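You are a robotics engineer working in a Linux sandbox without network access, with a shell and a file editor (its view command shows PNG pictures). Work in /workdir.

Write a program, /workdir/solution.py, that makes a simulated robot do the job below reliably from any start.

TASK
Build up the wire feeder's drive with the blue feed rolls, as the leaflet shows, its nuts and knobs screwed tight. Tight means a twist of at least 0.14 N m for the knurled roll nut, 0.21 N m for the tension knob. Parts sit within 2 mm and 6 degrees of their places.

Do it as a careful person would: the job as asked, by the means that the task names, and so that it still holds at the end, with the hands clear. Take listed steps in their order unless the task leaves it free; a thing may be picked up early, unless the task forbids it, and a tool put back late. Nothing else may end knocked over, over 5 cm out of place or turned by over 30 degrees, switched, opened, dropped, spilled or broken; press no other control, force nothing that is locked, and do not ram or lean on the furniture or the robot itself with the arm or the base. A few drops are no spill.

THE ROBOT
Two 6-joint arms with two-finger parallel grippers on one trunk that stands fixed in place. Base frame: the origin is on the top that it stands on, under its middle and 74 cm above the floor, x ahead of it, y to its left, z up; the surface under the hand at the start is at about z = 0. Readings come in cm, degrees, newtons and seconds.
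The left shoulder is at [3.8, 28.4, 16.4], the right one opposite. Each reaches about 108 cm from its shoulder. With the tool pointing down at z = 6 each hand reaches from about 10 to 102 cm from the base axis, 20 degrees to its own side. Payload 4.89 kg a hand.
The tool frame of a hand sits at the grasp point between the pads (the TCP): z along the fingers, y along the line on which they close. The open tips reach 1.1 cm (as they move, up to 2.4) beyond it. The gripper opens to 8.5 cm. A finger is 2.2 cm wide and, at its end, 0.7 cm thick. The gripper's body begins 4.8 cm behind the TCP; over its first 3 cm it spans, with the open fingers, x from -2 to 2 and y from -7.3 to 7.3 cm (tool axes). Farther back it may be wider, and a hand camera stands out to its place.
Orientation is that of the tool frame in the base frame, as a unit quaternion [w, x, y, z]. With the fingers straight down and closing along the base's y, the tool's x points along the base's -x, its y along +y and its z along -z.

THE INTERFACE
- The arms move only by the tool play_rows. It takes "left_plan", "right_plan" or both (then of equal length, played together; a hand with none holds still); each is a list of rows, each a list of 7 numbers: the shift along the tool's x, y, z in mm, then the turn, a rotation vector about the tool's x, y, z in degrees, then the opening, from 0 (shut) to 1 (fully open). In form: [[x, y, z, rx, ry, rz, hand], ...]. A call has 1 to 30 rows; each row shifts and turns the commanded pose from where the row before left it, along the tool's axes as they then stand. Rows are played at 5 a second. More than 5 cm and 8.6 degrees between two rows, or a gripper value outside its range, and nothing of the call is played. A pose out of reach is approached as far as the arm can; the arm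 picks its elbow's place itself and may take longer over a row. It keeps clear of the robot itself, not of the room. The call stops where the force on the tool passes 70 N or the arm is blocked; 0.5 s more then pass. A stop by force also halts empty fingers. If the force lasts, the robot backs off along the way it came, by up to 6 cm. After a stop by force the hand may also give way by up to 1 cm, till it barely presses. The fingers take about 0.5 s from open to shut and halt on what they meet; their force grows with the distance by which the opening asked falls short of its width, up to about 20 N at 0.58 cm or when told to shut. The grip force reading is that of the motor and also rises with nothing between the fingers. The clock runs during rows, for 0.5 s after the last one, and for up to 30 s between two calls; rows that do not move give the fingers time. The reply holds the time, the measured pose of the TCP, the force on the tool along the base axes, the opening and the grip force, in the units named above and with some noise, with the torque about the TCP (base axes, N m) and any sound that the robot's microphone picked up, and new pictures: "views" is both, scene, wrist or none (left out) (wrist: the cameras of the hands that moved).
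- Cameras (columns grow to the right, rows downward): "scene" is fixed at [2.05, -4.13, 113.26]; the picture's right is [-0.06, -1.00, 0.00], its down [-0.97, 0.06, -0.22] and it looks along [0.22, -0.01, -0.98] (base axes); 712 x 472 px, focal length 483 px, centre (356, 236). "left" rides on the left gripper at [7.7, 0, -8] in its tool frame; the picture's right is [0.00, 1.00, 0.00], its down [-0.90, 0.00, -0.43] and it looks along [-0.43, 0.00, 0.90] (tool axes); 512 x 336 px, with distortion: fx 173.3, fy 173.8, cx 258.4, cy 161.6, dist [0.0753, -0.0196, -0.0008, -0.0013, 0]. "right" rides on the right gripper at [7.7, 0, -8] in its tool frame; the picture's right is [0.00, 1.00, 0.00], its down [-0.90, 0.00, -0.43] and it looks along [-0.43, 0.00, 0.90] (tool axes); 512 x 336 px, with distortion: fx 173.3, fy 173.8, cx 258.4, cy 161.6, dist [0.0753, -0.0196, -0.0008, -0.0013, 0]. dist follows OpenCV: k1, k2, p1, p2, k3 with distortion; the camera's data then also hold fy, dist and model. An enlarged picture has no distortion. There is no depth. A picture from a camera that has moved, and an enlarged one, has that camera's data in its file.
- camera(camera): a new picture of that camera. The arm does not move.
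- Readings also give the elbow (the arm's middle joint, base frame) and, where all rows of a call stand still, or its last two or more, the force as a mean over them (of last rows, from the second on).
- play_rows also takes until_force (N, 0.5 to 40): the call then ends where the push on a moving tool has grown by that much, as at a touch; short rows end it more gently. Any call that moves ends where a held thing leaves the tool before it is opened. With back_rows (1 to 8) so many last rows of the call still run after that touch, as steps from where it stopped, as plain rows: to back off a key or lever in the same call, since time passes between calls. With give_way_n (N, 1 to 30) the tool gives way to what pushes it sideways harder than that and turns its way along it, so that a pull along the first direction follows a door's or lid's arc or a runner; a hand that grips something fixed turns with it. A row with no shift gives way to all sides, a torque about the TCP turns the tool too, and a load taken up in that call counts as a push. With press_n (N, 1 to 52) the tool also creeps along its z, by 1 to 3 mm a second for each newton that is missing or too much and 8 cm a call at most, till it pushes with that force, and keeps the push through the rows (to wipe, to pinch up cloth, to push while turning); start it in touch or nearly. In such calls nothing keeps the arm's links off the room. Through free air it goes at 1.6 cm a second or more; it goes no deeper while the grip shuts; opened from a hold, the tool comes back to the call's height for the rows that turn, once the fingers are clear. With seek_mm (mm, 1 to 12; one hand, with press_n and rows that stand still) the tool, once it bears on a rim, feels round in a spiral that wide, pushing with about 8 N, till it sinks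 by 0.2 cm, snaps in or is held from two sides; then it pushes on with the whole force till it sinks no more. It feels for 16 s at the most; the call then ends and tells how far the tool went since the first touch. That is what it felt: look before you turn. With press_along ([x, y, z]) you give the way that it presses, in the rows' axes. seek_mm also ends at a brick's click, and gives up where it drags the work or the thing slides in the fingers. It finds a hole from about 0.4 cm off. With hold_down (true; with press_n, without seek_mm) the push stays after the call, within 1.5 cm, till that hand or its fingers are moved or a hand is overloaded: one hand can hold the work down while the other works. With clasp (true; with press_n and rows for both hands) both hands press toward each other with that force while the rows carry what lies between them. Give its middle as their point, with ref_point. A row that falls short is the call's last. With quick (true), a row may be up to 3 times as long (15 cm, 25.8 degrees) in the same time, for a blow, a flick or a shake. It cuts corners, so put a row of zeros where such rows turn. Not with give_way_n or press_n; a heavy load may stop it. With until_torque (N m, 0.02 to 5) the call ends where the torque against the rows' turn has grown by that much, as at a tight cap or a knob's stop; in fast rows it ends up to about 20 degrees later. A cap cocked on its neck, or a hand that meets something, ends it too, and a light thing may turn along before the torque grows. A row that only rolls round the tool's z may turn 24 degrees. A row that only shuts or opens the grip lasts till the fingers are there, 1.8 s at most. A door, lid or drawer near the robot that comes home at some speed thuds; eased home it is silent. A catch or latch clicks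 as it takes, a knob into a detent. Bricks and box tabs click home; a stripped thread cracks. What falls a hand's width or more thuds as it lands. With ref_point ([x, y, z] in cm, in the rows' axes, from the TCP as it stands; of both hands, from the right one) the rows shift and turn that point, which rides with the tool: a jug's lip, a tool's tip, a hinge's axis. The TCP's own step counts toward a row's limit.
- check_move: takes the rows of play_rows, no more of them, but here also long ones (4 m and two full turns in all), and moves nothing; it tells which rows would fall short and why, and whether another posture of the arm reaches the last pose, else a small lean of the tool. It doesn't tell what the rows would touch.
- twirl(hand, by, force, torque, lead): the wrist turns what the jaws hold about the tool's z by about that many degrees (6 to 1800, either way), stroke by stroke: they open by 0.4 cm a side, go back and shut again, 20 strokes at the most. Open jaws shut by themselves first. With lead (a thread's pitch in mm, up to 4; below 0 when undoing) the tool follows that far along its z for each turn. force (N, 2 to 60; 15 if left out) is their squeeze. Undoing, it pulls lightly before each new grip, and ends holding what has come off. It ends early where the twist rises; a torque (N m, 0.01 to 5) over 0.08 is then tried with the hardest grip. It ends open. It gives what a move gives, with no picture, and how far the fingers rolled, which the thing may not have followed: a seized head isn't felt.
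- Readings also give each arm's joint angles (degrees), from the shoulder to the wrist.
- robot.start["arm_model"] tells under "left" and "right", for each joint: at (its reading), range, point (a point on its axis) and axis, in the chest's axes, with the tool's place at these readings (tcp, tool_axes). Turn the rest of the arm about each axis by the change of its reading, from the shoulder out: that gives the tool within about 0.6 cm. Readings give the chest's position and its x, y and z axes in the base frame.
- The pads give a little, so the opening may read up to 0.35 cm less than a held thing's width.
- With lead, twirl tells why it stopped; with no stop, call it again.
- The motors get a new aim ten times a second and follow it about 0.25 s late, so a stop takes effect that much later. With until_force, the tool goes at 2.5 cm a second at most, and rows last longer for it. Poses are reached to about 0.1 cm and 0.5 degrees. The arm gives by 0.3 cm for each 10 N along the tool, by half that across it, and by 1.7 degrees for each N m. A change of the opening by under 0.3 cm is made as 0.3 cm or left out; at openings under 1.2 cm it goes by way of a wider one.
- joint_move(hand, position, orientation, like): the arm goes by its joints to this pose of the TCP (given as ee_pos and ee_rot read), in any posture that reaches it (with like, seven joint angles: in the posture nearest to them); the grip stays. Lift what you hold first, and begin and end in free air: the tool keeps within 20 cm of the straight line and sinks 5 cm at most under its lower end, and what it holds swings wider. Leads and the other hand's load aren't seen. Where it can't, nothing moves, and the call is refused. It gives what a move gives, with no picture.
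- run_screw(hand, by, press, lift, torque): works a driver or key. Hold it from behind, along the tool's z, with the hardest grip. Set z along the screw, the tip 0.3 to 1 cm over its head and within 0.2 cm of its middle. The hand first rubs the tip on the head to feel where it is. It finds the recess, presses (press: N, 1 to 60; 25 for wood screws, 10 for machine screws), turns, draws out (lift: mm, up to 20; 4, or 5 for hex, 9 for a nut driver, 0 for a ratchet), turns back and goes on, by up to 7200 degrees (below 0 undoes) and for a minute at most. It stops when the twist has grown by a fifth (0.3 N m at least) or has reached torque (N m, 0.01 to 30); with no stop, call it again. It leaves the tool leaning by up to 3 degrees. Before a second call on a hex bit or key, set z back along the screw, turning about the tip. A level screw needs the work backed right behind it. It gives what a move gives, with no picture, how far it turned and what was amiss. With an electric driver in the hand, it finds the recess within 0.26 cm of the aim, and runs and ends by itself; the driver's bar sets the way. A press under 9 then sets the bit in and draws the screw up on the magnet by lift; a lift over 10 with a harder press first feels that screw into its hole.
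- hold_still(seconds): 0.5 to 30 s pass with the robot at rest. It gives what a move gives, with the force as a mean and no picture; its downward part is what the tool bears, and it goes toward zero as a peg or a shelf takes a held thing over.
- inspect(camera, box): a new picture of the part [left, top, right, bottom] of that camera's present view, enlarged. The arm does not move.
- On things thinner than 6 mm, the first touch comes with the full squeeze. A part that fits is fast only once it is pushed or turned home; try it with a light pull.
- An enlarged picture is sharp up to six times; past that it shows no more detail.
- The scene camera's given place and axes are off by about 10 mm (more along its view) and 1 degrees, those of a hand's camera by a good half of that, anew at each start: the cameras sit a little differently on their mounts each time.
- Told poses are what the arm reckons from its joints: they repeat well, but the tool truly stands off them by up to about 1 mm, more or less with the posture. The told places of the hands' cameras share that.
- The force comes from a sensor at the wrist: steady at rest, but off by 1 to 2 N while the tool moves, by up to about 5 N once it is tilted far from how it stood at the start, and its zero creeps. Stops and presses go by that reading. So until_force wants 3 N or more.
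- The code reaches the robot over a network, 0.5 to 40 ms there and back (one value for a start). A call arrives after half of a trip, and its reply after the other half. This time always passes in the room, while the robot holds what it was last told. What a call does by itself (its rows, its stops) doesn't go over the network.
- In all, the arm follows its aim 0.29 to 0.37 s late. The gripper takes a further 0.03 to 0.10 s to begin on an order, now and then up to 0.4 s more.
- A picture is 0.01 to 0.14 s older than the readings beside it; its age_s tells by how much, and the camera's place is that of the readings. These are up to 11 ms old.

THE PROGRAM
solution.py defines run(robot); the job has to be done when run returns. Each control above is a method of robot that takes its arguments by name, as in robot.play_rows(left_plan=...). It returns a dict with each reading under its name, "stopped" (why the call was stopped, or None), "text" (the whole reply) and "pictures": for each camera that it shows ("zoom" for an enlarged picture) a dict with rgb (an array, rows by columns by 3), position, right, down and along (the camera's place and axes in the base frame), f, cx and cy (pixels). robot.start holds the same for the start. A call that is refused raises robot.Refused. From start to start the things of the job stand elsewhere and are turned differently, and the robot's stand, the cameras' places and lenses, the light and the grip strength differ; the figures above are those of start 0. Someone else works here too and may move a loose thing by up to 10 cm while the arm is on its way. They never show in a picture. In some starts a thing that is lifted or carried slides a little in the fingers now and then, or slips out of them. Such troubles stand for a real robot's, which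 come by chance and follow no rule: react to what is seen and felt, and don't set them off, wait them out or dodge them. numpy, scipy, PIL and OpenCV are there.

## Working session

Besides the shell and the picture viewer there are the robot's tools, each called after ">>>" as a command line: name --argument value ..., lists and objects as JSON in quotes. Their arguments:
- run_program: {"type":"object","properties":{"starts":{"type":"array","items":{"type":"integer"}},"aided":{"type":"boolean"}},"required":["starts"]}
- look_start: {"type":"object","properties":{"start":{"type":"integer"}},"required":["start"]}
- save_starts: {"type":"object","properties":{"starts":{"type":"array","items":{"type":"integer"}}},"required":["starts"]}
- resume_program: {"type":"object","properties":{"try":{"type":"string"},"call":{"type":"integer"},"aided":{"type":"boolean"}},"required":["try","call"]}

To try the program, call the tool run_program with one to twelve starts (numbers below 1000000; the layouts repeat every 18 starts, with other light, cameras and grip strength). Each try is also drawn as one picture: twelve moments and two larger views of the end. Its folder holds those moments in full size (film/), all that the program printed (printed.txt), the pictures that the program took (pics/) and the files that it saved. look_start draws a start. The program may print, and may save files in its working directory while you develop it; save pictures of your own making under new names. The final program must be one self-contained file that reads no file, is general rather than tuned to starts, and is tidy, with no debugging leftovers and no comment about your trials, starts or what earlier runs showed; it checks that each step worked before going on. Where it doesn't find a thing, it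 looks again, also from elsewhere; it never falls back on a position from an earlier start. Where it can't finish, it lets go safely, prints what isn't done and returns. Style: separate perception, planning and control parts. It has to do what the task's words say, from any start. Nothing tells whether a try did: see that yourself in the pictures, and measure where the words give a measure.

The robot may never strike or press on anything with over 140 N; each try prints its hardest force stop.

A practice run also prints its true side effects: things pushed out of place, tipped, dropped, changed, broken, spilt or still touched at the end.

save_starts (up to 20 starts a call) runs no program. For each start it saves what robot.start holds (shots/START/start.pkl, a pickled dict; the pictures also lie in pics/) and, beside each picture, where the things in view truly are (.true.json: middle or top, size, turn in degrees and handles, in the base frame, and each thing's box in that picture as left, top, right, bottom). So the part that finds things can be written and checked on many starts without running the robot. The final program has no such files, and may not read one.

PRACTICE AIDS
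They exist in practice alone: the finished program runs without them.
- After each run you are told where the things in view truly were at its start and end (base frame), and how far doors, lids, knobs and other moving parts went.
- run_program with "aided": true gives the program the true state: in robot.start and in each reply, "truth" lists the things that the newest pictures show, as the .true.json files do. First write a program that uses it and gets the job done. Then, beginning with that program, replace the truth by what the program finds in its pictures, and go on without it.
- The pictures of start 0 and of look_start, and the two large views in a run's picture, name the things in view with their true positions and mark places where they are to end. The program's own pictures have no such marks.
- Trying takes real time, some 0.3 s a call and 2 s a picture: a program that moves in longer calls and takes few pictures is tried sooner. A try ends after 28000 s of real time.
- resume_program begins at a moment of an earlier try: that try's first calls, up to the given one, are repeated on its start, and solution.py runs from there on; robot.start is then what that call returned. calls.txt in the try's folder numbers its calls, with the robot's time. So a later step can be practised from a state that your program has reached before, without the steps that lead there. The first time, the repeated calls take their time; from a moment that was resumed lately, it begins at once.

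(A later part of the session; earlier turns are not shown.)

```bash
cd /workdir; cat src/d_finding.py
```

```text
# ---- finding the base and the leaflet ----

PLAN_STEP = 0.5
PLAN_X, PLAN_Y = np.arange(-6, 90, PLAN_STEP), np.arange(-58, 58, PLAN_STEP)


def plan_of(views, z, colour, screens=()):
    """The share of the pictures that show a colour at each spot of a level; 0.5 where none shows."""
    cells = level(grid(PLAN_X, PLAN_Y), z).reshape(len(PLAN_X), -1, 3)
    total, count = 0.005, 0.01
    for view in views:
        pixels, free = view.project(cells), ~view.cover([*view.blockers, *screens], 3)
        total = total + view.read(np.float32(view.colours[colour] & free), pixels)
        count = count + view.read(np.float32(free), pixels)
    return total / count


def find_patch(plan, outline, yaws, rim):
    """Where an outline is highest in a plan against a rim around it: the contrast and the pose."""
    offsets = around(np.abs(outline).max() * 1.2 + rim, PLAN_STEP)
    cells, best = level(grid(offsets, offsets), 0), (-1.0, None)
    for yaw in yaws:
        outside = Prism(outline, -99, 99).distance(apply(turn(z=-yaw), cells))
        inner, outer = (outside < 0) & (outside > -2 * rim), (outside > 0) & (outside < rim)
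        kernel = (inner / inner.sum() - outer / outer.sum()).reshape(len(offsets), -1)
        contrast = cv2.filter2D(plan, -1, np.float32(kernel)) * (abs(PLAN_X - 42) < 27)[:, None]
        i, j = np.unravel_index(contrast.argmax(), contrast.shape)
        if contrast[i, j] > best[0]:
            best = contrast[i, j], shift(PLAN_X[i], PLAN_Y[j]) @ turn(z=yaw)
    return best


def find_base(views):
    """The base's rough pose, by its dark deck. Which way round it stands is left open."""
    contrast, pose = find_patch(plan_of(views, DECK, "dark"), DECK_OUTLINE, range(-90, 90, 2), 2.0)
    return Thing(BASE, pose) if contrast > 0.25 else None


def find_leaflet(views):
    """The leaflet, by the patch of bench that it hides."""
    outline = rectangle(-TENT_DEPTH, TENT_DEPTH, -TENT_WIDTH, TENT_WIDTH)
    plan = plan_of(views, 0, "pale") + 1 - plan_of(views, 0, "bench")
    contrast, pose = find_patch(plan, outline, range(-60, 61, 2), 3.0)
    pose = refine(views, TENT, pose @ TENT_UPRIGHT, FLAT * [3, 3, 1, 1, 1, 0.3], 2.0)
    return Thing(TENT, pose) if contrast > 0.4 else None


def find_wall(views, leaflet):
    """The wall, taken to stand where the bench is last seen beyond the leaflet's middle."""
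    widths = np.sum(plan_of(views, 0, "bench", [leaflet]) > 0.6, 1) * PLAN_STEP
    beyond = (PLAN_X > leaflet.middle[0]) & (widths < 8)
    return Thing(WALL, shift(PLAN_X[beyond].min(initial=PLAN_X[-1])))


def find_open_spots(views):
    """Places with bare bench all around them."""
    bare = cv2.erode(np.uint8(plan_of(views, 0, "bench") > 0.45), np.ones((15, 15), np.uint8),
                     borderValue=0)
    return grid(PLAN_X[::6], PLAN_Y[::6])[bare[::6, ::6].ravel() > 0]


# ---- the base's exact pose, and the camera's mount, from the bright tips of the pins ----

def tip_scores(view, pose, reach, step):
    """Level shifts, and how well a bright disc shows at each pin's tip when moved by each."""
    shifts = level(grid(around(reach, step), around(reach, step)), 0)
    rim, scores = level(circle(1, corners=16), 0), []
    for *tip, radius in PIN_TIPS:
        inner, outer = (view.project(apply(pose, tip + share * radius * rim) + shifts[:, None])
                        for share in (0.7, 1.4))
        contrast = view.read(view.light, inner) - view.read(view.light, outer)
        scores.append(np.sqrt(contrast.clip(0)).mean(1) * view.shows(outer).all(1))
    return shifts, np.array(scores)


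def match_pins(view, poses):
    """The one of the poses, shifted, that best puts the pins' tips where a picture has them."""
    scale = view.scale(apply(poses[0], PIN_TIPS[:, :3].mean(0)))
    near, far = (cv2.GaussianBlur(view.light, (0, 0), share * scale) for share in (0.12, 0.35))
    spots = np.sqrt((near - far).clip(0))
    for reach, step in ((4.0, 0.16), (0.24, 0.04)):
        shifts, matches = grid(around(reach, step), around(reach, step), around(reach, 2.5 * step)), []
        for pose in poses:
            total = view.read(spots, view.project(apply(pose, PIN_TIPS[:, :3]) + shifts[:, None])).sum(1)
            matches.append((total.max(), shift(*shifts[total.argmax()]) @ pose))
        best = max(matches, key=lambda match: match[0])[1]
        poses = [best @ turn(z=yaw) for yaw in around(1.5, 0.5)]
    return best


def half_turns(rough):
    """The poses that the base may have, given that of its deck's outline."""
    middle = shift(*DECK_OUTLINE.mean(0))
    return [rough @ middle @ turn(z=half + yaw) @ inverse(middle) for half in (0, 180) for yaw in around(6, 2)]


def calibrate(views, guesses):
    """Sets the mount of the views' camera and gives the base's pose; None if they don't fit.
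    For each view there is a guess at the pose."""
    camera, values = views[0].camera, np.zeros(9)
    usual = min(guesses, key=lambda guess: sum(abs(wrap(yaw_of(guess) - yaw_of(g))) for g in guesses))
    pose = placed(usual, np.median(guesses, 0)[:3, 3] * [1, 1, 0])

    def settle(values):
        camera.mount = twist(values[:6])
        return pose @ shift(*values[6:8]) @ turn(z=values[8])

    def misfit(values):
        tips = apply(settle(values), PIN_TIPS[:, :3])
        errors = [view.project(tips[pin]) - pixel for view, pin, pixel in sightings]
        return np.r_[np.ravel(errors), 0.5 * values[:6]]

    for reach in (0.3, 0.15):
        sightings = []
        for view, guess in zip(views, guesses):
            shifts, scores = tip_scores(view, guess, reach, reach / 15)
            pixels = view.project(apply(guess, PIN_TIPS[:, :3]) + shifts[scores.argmax(1)])
            sightings += [(view, pin, pixels[pin]) for pin in np.flatnonzero(scores.max(1) > 3)]
        solution = least_squares(misfit, values, loss="cauchy", f_scale=4 * reach)
        values, guesses = solution.x, [settle(solution.x)] * len(views)
    fitting = np.sum(np.linalg.norm(solution.fun[:-6].reshape(-1, 2), axis=1) < 1.2)
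    return guesses[0] if fitting >= 5 * len(views) else None


def shaft_yaw(views, base):
    """The direction, in the base's frame, of a corner of the hex shaft."""
    centre = shift(*SHAFT)
    poses = [base @ centre @ turn(z=yaw) for yaw in range(-30, 30, 3)]
    shifts = level(grid(around(0.09, 0.03), around(0.09, 0.03)), 0)
    _, pose = best_fit(views, SHAFT_END, poses, shifts, FLAT * [0.3, 0.3, 1, 1, 1, 1], slack=0.02)
    return yaw_of(inverse(base) @ pose)


# ---- loose parts ----

SURE, LIKELY = 0.62, 0.47                # weighted scores at which a part counts as recognised


@dataclass
class Blob:
    """A patch of one colour that may be a part."""
    colour: str
    point: np.ndarray


def patches(mask, size):
    """The connected patches of a mask, with gaps and specks under a size in pixels removed."""
    kernel = cv2.getStructuringElement(cv2.MORPH_ELLIPSE, (2 * round(size / 2) + 1,) * 2)
    mask = cv2.morphologyEx(cv2.medianBlur(np.uint8(mask), 3), cv2.MORPH_CLOSE, kernel)
    count, labels, stats, middles = cv2.connectedComponentsWithStats(mask)
    return [(labels == i, stats[i, cv2.CC_STAT_AREA], middles[i]) for i in range(1, count)
            if stats[i, cv2.CC_STAT_AREA] > 2 * size * size]


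def find_blobs(view, fixed):
    """What stands on the bench in a picture; the strong colours come first."""
    scale, blobs = view.scale(view.on_level(view.size / 2, 0)[0]), []
    free = ~view.cover([*fixed, *view.blockers], round(0.25 * scale))
    sharp = np.linalg.norm(view.ridges, axis=2) > 0.6
    for colour in ("yellow", "red", "blue", "plain"):
        for patch, area, pixel in patches(view.colours[colour] & free, 0.35 * scale):
            point = view.on_level(pixel, 1.4)[0]
            size = view.scale(point)
            if 1.3 < area / size ** 2 < 55 and view.shows(pixel, 1.6 * size):
                beside = grown(patch, 0.9 * size) & ~patch & free
                outline = np.sum(sharp & grown(patch, 1) & free) / math.sqrt(area)
                if view.colours["bench"][beside].sum() > 0.35 * beside.sum() and outline > 2.5:
                    dark = np.mean(view.colours["dark"][patch]) > 0.55
                    blobs.append(Blob(colour if colour != "plain" else "dark" if dark else "pale", point))
    return blobs


def best_fit(views, solid, poses, shifts, moves, blockers=(), slack=0.08, tries=3):
    """Searches among poses and shifts, and refines the best few: the best score and its pose."""
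    ranked = []
    for pose in poses:
        scores = agreement(views, solid, pose, shifts, slack, most=90)
        ranked.append((scores.max(), shift(*shifts[scores.argmax()]) @ pose))
    ranked.sort(key=lambda entry: -entry[0])
    fits = [refine(views, solid, pose, moves, 3 * slack, blockers) for _, pose in ranked[:tries]]
    return max(((agreement(views, solid, pose, blockers=blockers)[0], pose) for pose in fits),
               key=lambda fit: fit[0])


def spins(kind):
    """Turns about a part's own axis that cover all the ways it can look."""
    return [turn(z=yaw) for yaw in np.arange(0, max(kind.period, 1), min(6, 2 + kind.period / 15))]


def recognise(view, blob, blockers):
    """The upright part that a close picture shows at a blob: the score and the part."""
    fits = []
    for kind in KINDS:
        if kind.colour == blob.colour or {kind.colour, blob.colour} == {"pale", "dark"}:
            reach = max(1.4, 0.65 * kind.solid.size)
            shifts = level(grid(around(reach, 0.175), around(reach, 0.175)), 0)
            poses = [kind.resting(spin, *blob.point[:2]) for spin in spins(kind)]
            score, pose = best_fit([view], kind.solid, poses, shifts, FLAT, blockers)
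            part = Thing(kind.solid, pose, kind)
            fits.append((score * kind.weight * view.cover([part], 6)[view.index(blob.point)], part))
    return max(fits, key=lambda fit: fit[0])


def find_change(view, before):
    """The middle of the largest patch that differs from an earlier picture from the same place."""
    marks = view.on_level(rectangle(0, view.size[0], 0, view.size[1]), DECK + 1.5)
    warp = cv2.getPerspectiveTransform(*(np.float32(v.project(marks)) for v in (before, view)))
    old = cv2.warpPerspective(before.smooth, warp, tuple(map(int, view.size)))
    change = np.log((view.smooth + 15) / (old + 15))
    change = np.abs(change - np.median(change, (0, 1))).max(2) * (old.min(2) >= 1)
    scale = view.scale(marks.mean(0))
    mask = cv2.medianBlur(np.uint8(change > 0.3), 5) & ~view.cover(view.blockers, 4)
    found = patches(mask, 0.5 * scale)
    _, area, pixel = max(found, key=lambda patch: patch[1], default=(None, 0, None))
    return pixel if area > 1.0 * scale ** 2 else None


def displacement(view, before, part):
    """How far a part, given as it was in an earlier picture, has moved across the view."""
    scale = before.scale(part.middle)
    reach = round(0.9 * scale)
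    shown = before.cover([part], 2) & ~before.cover(before.blockers, 0.15 * scale)
    padded = np.pad(view.ridges, ((reach, reach), (reach, reach), (0, 0)))
    match = cv2.matchTemplate(padded, before.ridges * shown[..., None], cv2.TM_CCORR)
    return np.linalg.norm(np.subtract(np.unravel_index(match.argmax(), match.shape), reach)) / scale


def triangulate(views, pixels):
    """The point nearest to the rays through one pixel of each picture."""
    rays = [unit(view.on_level(pixel, 0)[0] - view.eye) for view, pixel in zip(views, pixels)]
    across = [np.eye(3) - np.outer(ray, ray) for ray in rays]
    return np.linalg.solve(sum(across), sum(a @ view.eye for a, view in zip(across, views)))


def attitudes(kind, step):
    """Orientations that cover all the ways a part can be turned, about a step apart."""
    return [turn(z=yaw) @ turn(y=tilt) @ turn(z=spin)
            for tilt in np.arange(0, 91 if kind.reversible else 181, step)
            for yaw in np.linspace(0, 360, 1 + round(360 / step * math.sin(math.radians(tilt))), endpoint=False)
            for spin in np.arange(0, max(kind.period, 1), 60 if kind.round else step)]


def resolve(views, kind, point, floor, blockers):
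    """The pose of a part that may lie any way near a point: the score and the pose."""
    shifts = level(grid(around(1.6, 0.2), around(1.6, 0.2)), 0)
    poses = [kind.resting(spin, *point[:2], floor) for spin in spins(kind)]
    fits = [best_fit(views, kind.solid, poses, shifts, FLAT, blockers)]
    for rest in kind.rests:
        poses = [kind.resting(turn(z=yaw) @ rest, *point[:2], floor) for yaw in range(0, 360, 10)]
        fits.append(best_fit(views, kind.solid, poses, shifts, FLAT, blockers))
    fits = [polish(views, kind, pose, blockers) for _, pose in fits]
    score, pose = max(fits, key=lambda fit: fit[0])
    if score * kind.weight < SURE:
        poses = [shift(*point) @ attitude @ shift(*-kind.solid.middle) for attitude in attitudes(kind, 18)]
        shifts = grid(*[around(1.2, 0.3)] * 3)
        _, free = best_fit(views, kind.solid, poses, shifts, FREE, blockers, slack=0.15, tries=12)
        score, pose = max((score * 1.05, pose), polish(views, kind, free, blockers), key=lambda fit: fit[0])
    return score * kind.weight, pose


def polish(views, kind, pose, blockers):
    """Settles a part's turn about its own axis, and lets it move freely to fit."""
    poses = [pose @ spin for spin in spins(kind)] if kind.round else [pose]
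    score, pose = best_fit(views, kind.solid, poses, np.zeros((1, 3)), FREE, blockers, slack=0.05)
    if kind.reversible and tilt_of(pose) > 90:
        pose = pose @ shift(z=kind.height) @ turn(x=180)
    return score, pose
```

```bash
cd /workdir; cat src/e_planning.py
```

```text
# ======================================================================================
# Planning
# ======================================================================================

UPPER_ARM, FOREARM, WRIST_OFFSET, WRIST_BAR, TOOL_LENGTH = 42.5, 39.2, 13.8, 10.0, 24.2
ROLL_LIMIT, ROW_TURN, MOST_LEAN, CEILING = 168.0, 8.0, 68.0, 42.0
PARKED, READY = 150, 20                 # headings of an arm that is out of the way, and at work
OPENING_MARGIN, RELEASE_MARGIN, HOVER = 1.3, 0.7, 4.0


class Bench:
    """Where everything is believed to be."""

    def __init__(self):
        self.base = self.leaflet = self.wall = None
        self.fitted, self.loose, self.open_spots = [], [], np.zeros((0, 2))
        self.mast, self.parked = Thing(MAST, np.eye(4)), {}

    def fixed(self, arm):
        """All but the loose things, for one arm at work and the other parked."""
        found = filter(None, (self.base, self.leaflet, self.wall))
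        return [self.mast, self.parked[-arm.side], *found, *self.fitted]

    def rebase(self, pose):
        """Takes over one hand's measure of the base's pose."""
        change = pose @ inverse(self.base.pose)
        for thing in (self.base, *self.fitted):
            thing.pose = change @ thing.pose

    def over_deck(self, point, margin=0.0):
        local = apply(inverse(self.base.pose), [point])
        return Prism(DECK_OUTLINE, -99, 99).distance(local)[0] < margin

    def carrying_height(self):
        return max((kind.height for kind in KINDS
                    if kind is not GUIDE or all(t.kind is not GUIDE for t in self.fitted))) + 0.7


@dataclass
class Posture:
    heading: float
    roll: float
    links: np.ndarray                   # points along the forearm and the wrist


class Arm:
    """The kinematics of an arm with its elbow up."""

    def __init__(self, base):
        self.base, self.side = base, int(np.sign(base[1]))

    def heading(self, tool):
        offset = tool[:3, 3] - TOOL_LENGTH * tool[:3, 2] - self.base
        swing = math.asin(min(1.0, WRIST_OFFSET / math.hypot(*offset[:2])))
        return math.degrees(math.atan2(offset[1], offset[0]) + self.side * swing)

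    def posture(self, tool):
        heading, along = self.heading(tool), tool[:3, 2]
        ahead, left = turn(z=heading)[:3, :2].T
        wrist, bar = tool[:3, 3] - TOOL_LENGTH * along, unit(np.cross(along, left))
        roll = math.degrees(math.atan2(along @ np.cross(bar, tool[:3, 0]), -bar @ tool[:3, 0]))
        joint = wrist - WRIST_BAR * bar
        forward, rise = (joint - self.base) @ ahead, joint[2] - self.base[2]
        reach = math.hypot(forward, rise)
        pitch = math.atan2(rise, forward) + math.acos(np.clip(
            (UPPER_ARM ** 2 + reach ** 2 - FOREARM ** 2) / (2 * UPPER_ARM * reach), -1, 1))
        elbow = self.base + UPPER_ARM * (math.cos(pitch) * ahead + math.sin(pitch) * UP)
        end = self.base + forward * ahead + rise * UP
        links = np.vstack([np.linspace(elbow, end, 9), np.linspace(end, joint, 4), np.linspace(joint, wrist, 3)])
        return Posture(heading, roll, links)

    def reaches(self, posture):
        end = posture.links[8] - self.base
        return (abs(posture.roll) < ROLL_LIMIT and np.linalg.norm(end) < 79.5
                and end @ turn(z=posture.heading)[:3, 0] > 11.8)

    def wound_yaw(self, tool):
        """The tool's yaw, counted on past half a turn as the wrist has it."""
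        posture = self.posture(tool)
        near = posture.heading + posture.roll
        return near + wrap(yaw_of(tool) - near)

    def body(self, heading, parked=False):
        return Thing(shoulder(self.side, parked), shift(*self.base[:2]) @ turn(z=heading))

    def swung(self, heading):
        """A pose high over the bench, with the arm swung outwards to a heading."""
        frame = shift(*self.base[:2]) @ turn(z=self.side * heading)
        return frame @ hanging(38, -self.side * WRIST_OFFSET, 36)


@dataclass
class Grasp:
    site: Site
    tool: np.ndarray                    # the tool's pose in the part's frame
    cost: float

    def resembles(self, other):
        return np.linalg.norm(untwist(inverse(self.tool) @ other.tool)[3:]) < 14


@dataclass
class Handling:
    """A way to take a part, and its pose where it is then fitted or set down."""
    grasp: Grasp
    goal: np.ndarray
    fits: bool


def rank_of(kind, up):
    """How many times a part must be turned over, given which way is up in its frame."""
    height = abs(up[2]) if kind.reversible else up[2]
    return 0 if height > 0.7 else 1 if height > -0.87 else 2


def grip_pose(site, closing, along, depth, aside=0.0):
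    """The tool's pose in a part's frame, with the fingertips a depth past a site's point."""
    pose = shift(*site.point)
    pose[:3, :3] = np.c_[np.cross(closing, along), closing, along]
    return pose @ shift(aside, 0, depth - fingertip(site.width))


def swing_to(start, end, share=1.0):
    """The shortest turn of one direction towards another."""
    axis = np.cross(start, end) + [1e-9, 0, 0]
    return turn(*unit(axis) * share * math.degrees(math.acos(np.clip(start @ end, -1, 1))))


def lean_of(tool):
    return 180 - tilt_of(tool)


class Planner:
    """Plans one arm's paths, viewpoints and grasps among the things on the bench."""

    def __init__(self, arm, bench):
        self.arm, self.bench = arm, bench
        bench.parked[arm.side] = arm.body(PARKED * arm.side, parked=True)

    @property
    def fixed(self):
        return self.bench.fixed(self.arm)

    def room(self, tool, gap, load=None, skip=None, most=2.5):
        """The least clearance of arm, gripper and load (points in the tool's frame) at a pose."""
        posture = self.arm.posture(tool)
        if not self.arm.reaches(posture):
            return -1.0
        points, radii = gripper_balls(round(gap, 1))
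        least = min(most, 3 * (apply(tool, points)[:, 2] - radii).min(), posture.links[:, 2].min() - 7)
        if load is not None:
            points, radii = np.vstack([points, load]), np.r_[radii, np.zeros(len(load))]
        points = apply(tool, points)
        least = self.arm.body(posture.heading).clearance(points, radii, least)
        points, radii = np.vstack([points, posture.links]), np.r_[radii, np.full(len(posture.links), 6.3)]
        for thing in (*self.fixed, *self.bench.loose):
            if thing is not skip and least > 0:
                least = thing.clearance(points, radii + (1.2 if thing is self.bench.leaflet else 0), least)
        return least

    # ---- paths ----

    def track(self, start, goal, via, pivot, step):
        """Level poses from start to goal by way of a point, turning the way the wrist can: all
        along, or at that point if it is a pivot."""
        first, last = self.arm.wound_yaw(start), self.arm.wound_yaw(goal)
        plain = turn(z=-first) @ start
        lean = untwist(inverse(plain) @ turn(z=-last) @ goal)[3:]
        turning = abs(last - first) + np.linalg.norm(lean)
        stages = [(*start[:2, 3], 0), (*via, 0 if pivot else 0.5), (*via, 1 if pivot else 0.5), (*goal[:2, 3], 1)]
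        places = [stages[0]]
        for a, b in zip(stages, stages[1:]):
            count = math.ceil(max(span(a, b) / step, (b[2] - a[2]) * turning / ROW_TURN))
            places += list(np.linspace(a, b, count + 1)[1:])
        return [placed(turn(z=first + share * (last - first)) @ plain @ turn(*share * lean), [x, y, 0])
                for x, y, share in places]

    def lift(self, track, lowest, gap, load, step):
        """A track raised to clear everything, without dips, and by how much it is short of the
        room wanted; None if it is blocked."""
        points = gripper_balls(round(gap, 1))[0]
        points = points if load is None else np.vstack([points, load])
        margin, needed = (1.6 if load is None else 0.8), []
        for pose in track:
            floor, best = max(lowest, self.bench.carrying_height() - apply(pose, points)[:, 2].min()), None
            for z in floor + np.r_[0:8:0.8, 8:CEILING - floor:3]:
                room = self.room(raised(pose, z), gap, load, most=margin)
                if best is None or room > best[0] + 0.1 or room >= margin:
                    best = room, z
                if room >= margin:
                    break
            if needed and best[0] < 0.3:
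                return None
            needed.append(best[1])
        needed = np.minimum(np.maximum.accumulate(needed), np.maximum.accumulate(needed[::-1])[::-1])
        apart = np.abs(np.subtract.outer(*[np.arange(len(track))] * 2))
        path = list(map(raised, track, np.max(needed - (apart - 1).clip(0) * step, axis=1)))
        least = min((self.room(pose, gap, load, most=margin) for pose in path[1:]), default=margin)
        return (path, margin - least) if least >= 0.3 else None

    def routes(self, start, goal, gap, load, step):
        """Clear paths, the roomiest, lowest and shortest first."""
        ends = start[2, 3], goal[2, 3]
        middle, course = (start[:2, 3] + goal[:2, 3]) / 2, goal[:2, 3] - start[:2, 3]
        across = unit(course[::-1] * [1, -1] + 1e-6)
        sideways = [middle + aside * across for aside in (8, -8, 18, -18)]
        pivots = [middle, start[:2, 3], goal[:2, 3], *sideways, (32, 0)]
        found = []
        for vias, pivot, bearable in (([middle], False, 4), (sideways, False, 25), (pivots, True, np.inf)):
            for via in vias:
                lifted = self.lift(self.track(start, goal, via, pivot, step), min(ends), gap, load, step)
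                if lifted:
                    path, short = lifted
                    climb = max(pose[2, 3] for pose in path) - max(*ends, 13)
                    found.append((climb + span(via, middle) / 3 + 50 * short, path + [goal]))
            found.sort(key=lambda entry: entry[0])
            while found and found[0][0] < bearable:
                yield found.pop(0)[1]

    # ---- viewpoints ----

    def lookouts(self, point, height, present, eyes=()):
        """Poses with a free, steep view of a point, from another side than any of the eyes."""
        offsets = [(7, 0), (2, 0), (-3, 0), (11, 0), (7, 8), (7, -8), (0, 9), (0, -9), (5, 16), (5, -16)]
        options = []
        for offset, extra, yaw in itertools.product(offsets, (0, 6, 14, 22), range(0, 360, 30)):
            tool = hanging(*point[:2], height + extra, yaw_of(present) + yaw) @ shift(*-np.array(offset))
            sight = unit(apply(tool, CAMERA_PLACE) - point)
            if all(sight @ unit(eye - point) < 0.88 for eye in eyes):
                turning = abs(self.arm.wound_yaw(tool) - self.arm.wound_yaw(present))
                options.append((turning / 120 + math.degrees(math.acos(sight[2])) / 12 + extra / 5, tool))
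        marks = point + level(circle(1.8, corners=6), 0)
        screens = [thing for thing in self.fixed
                   if thing is self.bench.leaflet or not self.bench.over_deck(point, 0.5)]
        for _, tool in sorted(options, key=lambda option: option[0]):
            eye, body = apply(tool, CAMERA_PLACE), self.arm.body(self.arm.heading(tool))
            if (self.room(tool, FULL_GAP) > 2
                    and sum(thing.hides(marks, eye).sum() for thing in (body, *screens)) <= 1):
                yield tool

    # ---- grasps ----

    def ease(self, point):
        """The share of the yaws with which the upright tool gets down to a point."""
        tools = (hanging(*point[:2], max(point[2], 1) + 4, yaw) for yaw in range(0, 360, 45))
        return np.mean([self.room(tool, 4.0, most=1.0) > 0.3
                        and self.arm.reaches(self.arm.posture(raised(tool, -3))) for tool in tools])

    def can_take(self, part, grasp):
        """Whether the open gripper gets to a grasp, and touches the part with its pads alone."""
        width, tool = grasp.site.width, part.pose @ grasp.tool
        for gap, back in ((width + 0.2, 0), (width + OPENING_MARGIN, 0), (width + OPENING_MARGIN, 1.5),
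                          (width + OPENING_MARGIN, HOVER)):
            pose = tool @ shift(z=-back)
            points, radii = gripper_balls(round(gap, 1))
            if (self.room(pose, gap, skip=part) < 0.3
                    or part.clearance(apply(pose, points), radii) < (0.02 if gap < width + 1 else 0.1)):
                return False
        return True

    def fitting_grasps(self, part):
        for site in part.kind.sites[:part.kind.fitting]:
            for closing, (less, aside) in itertools.product(site.closing, [(0, 0), (0.2, 0)]):
                yield Grasp(site, grip_pose(site, closing, -UP, site.depth - less, aside), 400 * less)

    def fittings(self, part, seats):
        """Ways to take a part and bring it to one of its seat poses, the least turning first."""
        @functools.lru_cache(maxsize=None)
        def seat_room(width, x, y, z, yaw):
            return self.room(hanging(x, y, z, yaw), width + RELEASE_MARGIN, skip=part)

        options = []
        for grasp in self.fitting_grasps(part):
            tool = part.pose @ grasp.tool
            if lean_of(tool) < MOST_LEAN and self.room(tool, grasp.site.width, skip=part) > 0:
                crowding = 100 * (1.2 - self.room(tool, grasp.site.width + OPENING_MARGIN, skip=part, most=1.2))
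                choices = []
                for seat in seats(grasp):
                    goal = seat @ grasp.tool
                    room = seat_room(grasp.site.width, *np.round(goal[:3, 3], 2), round(yaw_of(goal) / 3) * 3)
                    if room > 0.12:
                        turning = abs(self.arm.wound_yaw(goal) - self.arm.wound_yaw(tool))
                        roll = abs(self.arm.posture(tool).roll)
                        cost = grasp.cost + crowding + turning + roll / 2 + 5 * max(0, roll - 155)
                        choices.append((cost + 400 * max(0, 0.5 - room), grasp, seat))
                options += sorted(choices, key=lambda choice: choice[0])[:1]
        given = []
        for _, grasp, seat in sorted(options, key=lambda option: option[0]):
            if not any(map(grasp.resembles, given)) and self.can_take(part, grasp):
                given.append(grasp)
                yield Handling(grasp, seat, True)

    def any_grasps(self, part):
        """Grasps from all sides, also shallow ones with a corner of the pads."""
        up = part.pose[2, :3]
        for order, site in enumerate(part.kind.sites):
            for closing in (axis for axis in site.closing if abs(axis @ up) < 0.75):
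                steepest = -unit(up - closing * (closing @ up))
                for lean in np.arange(-65, 66, 5 if len(site.closing) < 8 else 65 / 6):
                    along = apply(turn(*lean * closing), steepest)
                    if math.degrees(math.acos(np.clip(-along @ up, -1, 1))) < MOST_LEAN:
                        for share, aside in itertools.product((1, 0.6, 0.3), (0, -0.4, 0.4, -0.75, 0.75)):
                            cost = 30 * (1 - share) + 20 * abs(aside) + 8 * order + 40 * abs(closing @ up)
                            yield Grasp(site, grip_pose(site, closing, along, site.depth * share, aside), cost)

    @staticmethod
    def releases(kind, grasp):
        """Orientations in which a held part can be let go: their rank, a cost and the orientation."""
        back = -grasp.tool[:3, 2]
        for rest in (np.eye(4), *kind.rests):
            up = rest[2, :3]
            if kind.round:
                up = np.r_[unit(back[:2] + 1e-9) * np.linalg.norm(up[:2]), up[2]]
            for up in [up, up * [1, 1, -1] if kind.round else -up][:1 + kind.reversible]:
                rank, angle = rank_of(kind, up), math.degrees(math.acos(np.clip(up @ back, -1, 1)))
                tilt = np.clip(angle - 30, 0, kind.leeway if rank == 0 else 8)
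                if angle - tilt < MOST_LEAN:
                    leaning = apply(swing_to(up, back, tilt / max(angle, 1e-6)), up)
                    yield rank, angle - tilt / 2, swing_to(leaning, UP)

    def release_pose(self, kind, grasp, orientation):
        """The part's pose over the origin with the gripper just off the bench; None if far up."""
        pose = kind.resting(orientation, 0, 0)
        points, radii = gripper_balls(round(grasp.site.width, 1))
        lift = max(0.0, 0.2 - (apply(pose @ grasp.tool, points)[:, 2] - radii).min())
        return raised(pose, lift) if lift < 0.4 else None

    def free_places(self, part, grasp, pose, near):
        """A release pose moved to open spots of the bench that the hand can serve."""
        others = [t for t in (*self.fixed, *self.bench.loose) if t is not part]
        gap, spots = grasp.site.width + OPENING_MARGIN, []

        def berth(thing):
            return 0.0 if thing.kind else 3.0 if thing is self.bench.base else 8.0

        for spot in level(self.bench.open_spots, 1):
            if 34 < span(spot, self.arm.base) < 70:
                space = min(thing.clearance(spot[None], berth(thing), 12.0) for thing in others)
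                if space > 5:
                    spots.append((span(spot, near[:3, 3]) + span(spot, self.bench.base.middle) / 2 - 5 * space, spot))
        spots = (spot for _, spot in sorted(spots, key=lambda entry: entry[0]) if self.ease(spot) > 0.7)
        for spot in itertools.islice(spots, 25):
            goals = [shift(*spot[:2]) @ turn(z=yaw) @ pose for yaw in range(0, 360, 30)]
            goals.sort(key=lambda goal: abs(self.arm.wound_yaw(goal @ grasp.tool) - self.arm.wound_yaw(near)))
            for goal in goals:
                if all(self.room(raised(goal @ grasp.tool, z), gap, skip=part) > 0.3 for z in (0, HOVER, 9)):
                    yield goal

    def regrasps(self, part):
        """Ways to take a part and set it down in the open, as near to upright as can be."""
        present, options = rank_of(part.kind, part.pose[2, :3]), []
        for grasp in self.any_grasps(part):
            lean = lean_of(part.pose @ grasp.tool)
            options += [(200 * rank + grasp.cost + max(lean, cost) + (lean + cost) / 4, grasp, orientation)
                        for rank, cost, orientation in self.releases(part.kind, grasp) if rank <= present]
        given = []
        for _, grasp, orientation in sorted(options, key=lambda option: option[0]):
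            pose = None if any(map(grasp.resembles, given)) else self.release_pose(part.kind, grasp, orientation)
            if pose is not None and self.can_take(part, grasp):
                given.append(grasp)
                goal = next(self.free_places(part, grasp, pose, part.pose @ grasp.tool), None)
                if goal is not None:
                    yield Handling(grasp, goal, False)

    def settings_down(self, part, grasp, near):
        """Poses in which a part that is held already can be set down."""
        for _, _, orientation in sorted(self.releases(part.kind, grasp), key=lambda entry: entry[:2]):
            pose = self.release_pose(part.kind, grasp, orientation)
            if pose is not None:
                yield from self.free_places(part, grasp, pose, near)
```

```bash
cd /workdir; cat src/f_control.py
```

```text
# ======================================================================================
# Control
# ======================================================================================

STROKE, STROKE_START = 300, 150         # the wrist's roll in screwing
STILL = np.zeros(6)


class Mishap(Exception):
    """Something went wrong that another try may mend."""


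class NoWay(Mishap):
    """No clear path or grasp was found; nothing has moved."""


class Dropped(Mishap):
    """The part left the fingers."""


class Failure(Exception):
    """The job cannot go on."""


class Link:
    """The robot, and its latest readings."""

    def __init__(self, robot):
        self.robot, self.readings = robot, robot.start


@dataclass
class Load:
    """A part in the hand: its pose in the tool's frame, and how it looked when it was taken."""
    kind: Kind
    grasp: Grasp
    pose: np.ndarray
    window: list
    picture: View
    pictured: Thing


def rows_along(start, poses, step):
    """The shifts and turns, each in the tool's axes, that lead through poses."""
    rows = []
    for pose in poses:
        first, spin = start, untwist(inverse(start) @ pose)[3:]
        course = pose[:3, 3] - first[:3, 3]
        count = math.ceil(max(np.linalg.norm(course) / step, np.linalg.norm(spin) / (ROW_TURN + 0.3), 1e-6))
        for share in np.arange(1, count + 1) / count:
            here = placed(first @ turn(*share * spin), first[:3, 3] + share * course)
            rows.append(untwist(inverse(start) @ here))
            start = here
    return rows


class Hand:
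    """One arm with its gripper and camera."""

    def __init__(self, link, side, bench):
        self.link, self.side, self.bench = link, side, bench
        self.arm = Arm(np.add(link.readings["arm_model"][side]["point"][0], link.readings["chest position"]))
        self.planner, self.camera = Planner(self.arm, bench), Camera()
        self.aim, self.opening, self.load = self.pose, FULL_GAP, None
        self.base_pose, self.barred = None, []

    def reading(self, name):
        return self.link.readings[f"{self.side}_{name}"]

    @property
    def pose(self):
        pose = shift(*self.reading("ee_pos"))
        pose[:3, :3] = Rotation.from_quat(np.roll(self.reading("ee_rot"), -1)).as_matrix()
        return pose

    @property
    def gap(self):
        return self.reading("finger_gap")

    # ---- moving ----

    def plan(self, rows):
        return {f"{self.side}_plan": [[*map(float, row * [10, 10, 10, 1, 1, 1]), float(self.opening / FULL_GAP)]
                                      for row in rows]}

    def play(self, rows, trust=0.5, **options):
        """Plays rows and tells why they were stopped, if so. The aim, which is the pose commanded
        so far, is drawn towards the measured pose by a share, the trust."""
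        for first in range(0, len(rows), 30):
            batch = rows[first:first + 30]
            reply = self.link.readings = self.link.robot.play_rows(**self.plan(batch), **options)
            for row in batch:
                self.aim = self.aim @ twist(row)
            share = 1.0 if reply["stopped"] or "press_n" in options else trust
            self.aim = self.aim @ twist(share * untwist(inverse(self.aim) @ self.pose))
            if self.load and (self.gap < 0.6 * self.load.grasp.site.width
                              or "left the tool" in (reply["stopped"] or "")):
                raise Dropped(f"the {self.load.kind.name} left the fingers")
            if reply["stopped"]:
                return reply["stopped"]
        return None

    def move(self, *poses, step=4.5, **options):
        """Moves through poses in free air."""
        stopped = self.play(rows_along(self.aim, poses, step), **options)
        if stopped and not options and not self.bench.over_deck(self.pose[:3, 3], 2):
            self.barred.append(self.pose[:3, 3])
        if stopped or np.linalg.norm(self.pose[:3, 3] - poses[-1][:3, 3]) > 0.6:
            raise Mishap(stopped or "the arm fell short")

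    def in_reach(self, poses):
        rows = [untwist(inverse(a) @ b) for a, b in zip([self.aim, *poses], poses)]
        try:
            return "fall short" not in self.link.robot.check_move(**self.plan(rows))["text"]
        except self.link.robot.Refused:
            return False

    def travel(self, goal, opening=None, onward=()):
        """Goes to a pose around the things in the way, if it and those onward can be reached."""
        if self.load:
            gap, load, step = self.load.grasp.site.width, apply(self.load.pose, self.load.kind.skin), 2.5
        else:
            gap, load, step = max(self.gap, opening or 0), None, 4.5
        for path in itertools.islice(self.planner.routes(self.aim, goal, gap, load, step), 2):
            if (all(np.linalg.norm(pose[:3, 3] - spot) > 4 for pose in path[2:] for spot in self.barred)
                    and self.in_reach([*path[:-2][::1 + len(path) // 24], *path[-2:], *onward])):
                if path[0][2, 3] > self.aim[2, 3] + 0.5:
                    self.move(path[0], step=step)
                self.opening = opening or self.opening
                return self.move(*path[1:], step=step + 0.3)
        raise NoWay("no clear path")

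    def rise(self, height):
        """Goes straight up by a height, or as far as it can."""
        self.play(rows_along(self.aim, [raised(self.aim, min(height, 1.0))], 0.5)
                  + rows_along(raised(self.aim, min(height, 1.0)), [raised(self.aim, height)], 3.0), trust=0.8)

    def swing(self, heading):
        """Swings the raised arm outwards or inwards to a heading."""
        present = self.arm.heading(self.aim) * self.arm.side
        if present < 90:
            present = min(max(present, -10), 50)
            self.travel(self.arm.swung(present), FULL_GAP)
        headings = np.linspace(present, heading, 2 + int(abs(heading - present) / 15))
        self.move(*map(self.arm.swung, headings))

    def grip(self, opening):
        self.opening = opening
        self.play([STILL], trust=0)

    def feel(self, rows=()):
        """Plays rows, rests, and gives the force and the torque on the tool."""
        self.play([*rows, STILL, STILL, STILL], trust=0)
        return np.array(self.reading("contact_force")), np.array(self.reading("moment"))

    def touch(self, goal, force=8, step=0.2):
        """Goes slowly towards a pose and tells whether it met something on the way."""
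        return bool(self.play(rows_along(self.aim, [goal], step), trust=0, until_force=force))

    # ---- seeing ----

    def snap(self, window):
        box = [int(round(edge)) for edge in window]
        picture = self.link.robot.inspect(camera=self.side, box=box)["pictures"]["zoom"]
        return View(picture, self.camera, [Thing(fingers(round(max(self.gap, 0), 1)), self.pose),
                                           self.arm.body(self.arm.heading(self.pose))])

    def window(self, point, radius):
        """The box of the camera's view that shows a radius around a point, as far as it can."""
        local = apply(inverse(self.camera.mount), CAMERA_AXES @ (apply(inverse(self.pose), point) - CAMERA_PLACE))
        slope = local[:2] / local[2]
        pixel = CENTRE + FOCAL * slope * (1 + 0.06 * min(slope @ slope, 2))
        half = FRAME / FRAME[1] * np.clip(FOCAL * radius / local[2], 28, 115)
        pixel = np.clip(pixel, half, FRAME - half)
        return [*(pixel - half), *(pixel + half)]

    def view(self, point, radius):
        return self.snap(self.window(point, radius))

    def look_at(self, point, height, eyes=()):
        """Goes to a place from which a point shows."""
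        for tool in itertools.islice(self.planner.lookouts(point, height, self.aim, eyes), 12):
            try:
                return self.travel(tool, FULL_GAP)
            except NoWay:
                continue
        raise NoWay("no place to look from")

    def slide(self):
        """How far the held part has moved in the fingers, as the camera sees it."""
        return displacement(self.snap(self.load.window), self.load.picture, self.load.pictured)

    # ---- handling parts ----

    def take(self, part, grasp, sights):
        """Closes on a part after a last look at it from just above, and lifts it a little."""
        kind, width, tool = part.kind, grasp.site.width, part.pose @ grasp.tool
        self.travel(tool @ shift(z=-HOVER), width + OPENING_MARGIN, [tool])
        view = self.view(part.middle, part.solid.size + 0.8)
        standing = tilt_of(part.pose) < 0.1
        blockers = [self.bench.base, *self.bench.fitted]
        pose = refine([*sights, view], part.solid, part.pose, FLAT if standing else FREE, 0.15, blockers)
        if agreement([view], part.solid, pose, slack=0.03, blockers=blockers)[0] * kind.weight < 0.7 * LIKELY:
            raise Mishap(f"the {kind.name} is no longer where it was")
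        if not kind.period:
            pose = pose @ turn(z=yaw_of(inverse(pose) @ part.pose))
        tool = pose @ grasp.tool
        self.move(tool @ shift(z=-2), until_force=8)
        self.move(tool @ shift(z=-0.6), until_force=8)
        self.move(tool, step=0.3, until_force=8)
        self.grip(0)
        hold = inverse(self.pose) @ pose
        hold = shift(y=-apply(hold, grasp.site.point)[1]) @ hold
        if not width - 0.4 < self.gap < width + 0.15:
            self.grip(min(FULL_GAP, max(width, self.gap) + OPENING_MARGIN))
            raise Mishap(f"the fingers did not close on the {kind.name}")
        self.bench.loose.remove(part)
        held = Thing(kind.solid, self.pose @ hold)
        window = self.window(held.middle, kind.solid.size + 1.2)
        self.load = Load(kind, grasp, hold, window, self.snap(window), held)
        self.rise(1.5 if lean_of(tool) < 3 else 0.6)
        if lean_of(tool) >= 3:
            self.play(rows_along(self.aim, [self.aim @ shift(z=-HOVER)], 1.5))

    def let_go(self, margin):
        """Opens the fingers and draws them back along themselves."""
        self.load = None
        self.grip(min(FULL_GAP, max(self.gap, 0) + margin))
        self.play(rows_along(self.aim, [self.aim @ shift(z=-1)], 0.4))
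        self.play(rows_along(self.aim, [self.aim @ shift(z=-3)], 1.5))

    def set_down(self, goal):
        """Sets the held part down on the bench."""
        tool = goal @ self.load.grasp.tool
        self.travel(raised(tool, 2.0), onward=[tool])
        if self.touch(raised(tool, -0.3), 4):
            self.play(rows_along(self.aim, [raised(self.aim, 0.03)], 0.2), trust=0)
        self.let_go(OPENING_MARGIN)

    def push_home(self, tool):
        """Lowers the held part onto its pin, and tells whether it has come down to its seat."""
        def home():
            return self.pose[2, 3] - tool[2, 3] < 0.15

        self.touch(raised(tool, -0.2))
        rocking = [np.array([0, 0, 0, 0, 0, 2.0 * way]) for way in (1, 1, 1, -1, -1, -1, -1, -1, -1, 1, 1, 1)]
        remedies = 2 * [([STILL] * 3, {"seek_mm": 3}), (rocking, {})]
        while True:
            height = self.pose[2, 3]
            self.play([STILL] * 3, press_n=10)
            if home() or not remedies:
                return home()
            if self.pose[2, 3] > height - 0.2:
                rows, options = remedies.pop(0)
                self.play(rows, press_n=10, **options)

    # ---- screwing ----

    def roll(self):
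        return self.arm.posture(self.pose).roll

    def stroke(self, thread):
        """Turns along the thread as far as the wrist goes; tells whether the twist rose."""
        count = int(min(STROKE, self.roll() + STROKE_START + 6) / 12)
        row = np.array([0, 0, thread.pitch / 30, 0, 0, 12])
        return bool(self.play([row] * count, trust=0, until_torque=0.08))

    def start_thread(self, tool, seek):
        """Sets the held part on its thread and turns it in; tells whether it holds a light pull."""
        self.touch(raised(tool, -0.3), 5, 0.1)
        self.play([STILL] * 3, press_n=8, **({"seek_mm": 2.5} if seek else {}))
        self.play([np.array([0, 0, 0.08, 0, 0, 0])], trust=0)
        self.stroke(self.load.kind.thread)
        self.feel([np.array([0, 0, -0.15, 0, 0, 0])])
        rest = self.aim
        fast = self.touch(raised(rest, 0.7), 5, 0.07)
        if fast:
            self.play(rows_along(self.aim, [rest], 0.1), trust=0)
        return fast

    def take_again(self, kind, centre):
        """Lets go of a threaded part, rolls back and grips it anew; gives the torque's zero."""
        self.grip(2 * np.linalg.norm(kind.solid.points[:, :2], axis=1).max() + 0.65)
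        back = 60 * int((STROKE_START + 12 - self.roll()) / 60)
        goal = hanging(*centre, yaw_of(self.pose) + back)
        self.play([np.array([0, 0, 0, 0, 0, -20.0])] * (back // 20), trust=0.3)
        self.move(goal)
        zero = self.feel()[1][2]
        self.grip(0)
        if self.gap < kind.sites[0].width - 0.4:
            raise Dropped(f"the {kind.name} is no longer on its thread")
        return zero

    def tighten(self, thread, zero):
        """Turns on in small steps and gives the most twist that was felt at rest."""
        most, idle = 0.0, 0
        while most < thread.aimed and idle < 10 and self.roll() > 3 - ROLL_LIMIT:
            felt = self.feel([np.array([0, 0, 0, 0, 0, 3.0])])[1][2] - zero
            most, idle = max(most, felt), 0 if felt > most + 0.005 else idle + 1
        return most

    def screw_tight(self, kind, seat):
        """Screws a part that has caught its thread down to its seat; gives the twist reached."""
        self.load, thread, most = None, kind.thread, 0.0
        centre = apply(seat, [0, 0, thread.tips + fingertip(kind.sites[0].width)])
        for _ in range(16):
            zero = self.take_again(kind, centre)
            if self.stroke(thread):
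                most = max(most, self.tighten(thread, zero))
                if most > 1.25 * thread.needed:
                    break
        self.let_go(RELEASE_MARGIN + 0.3 * (kind is KNOB))
        return most
```

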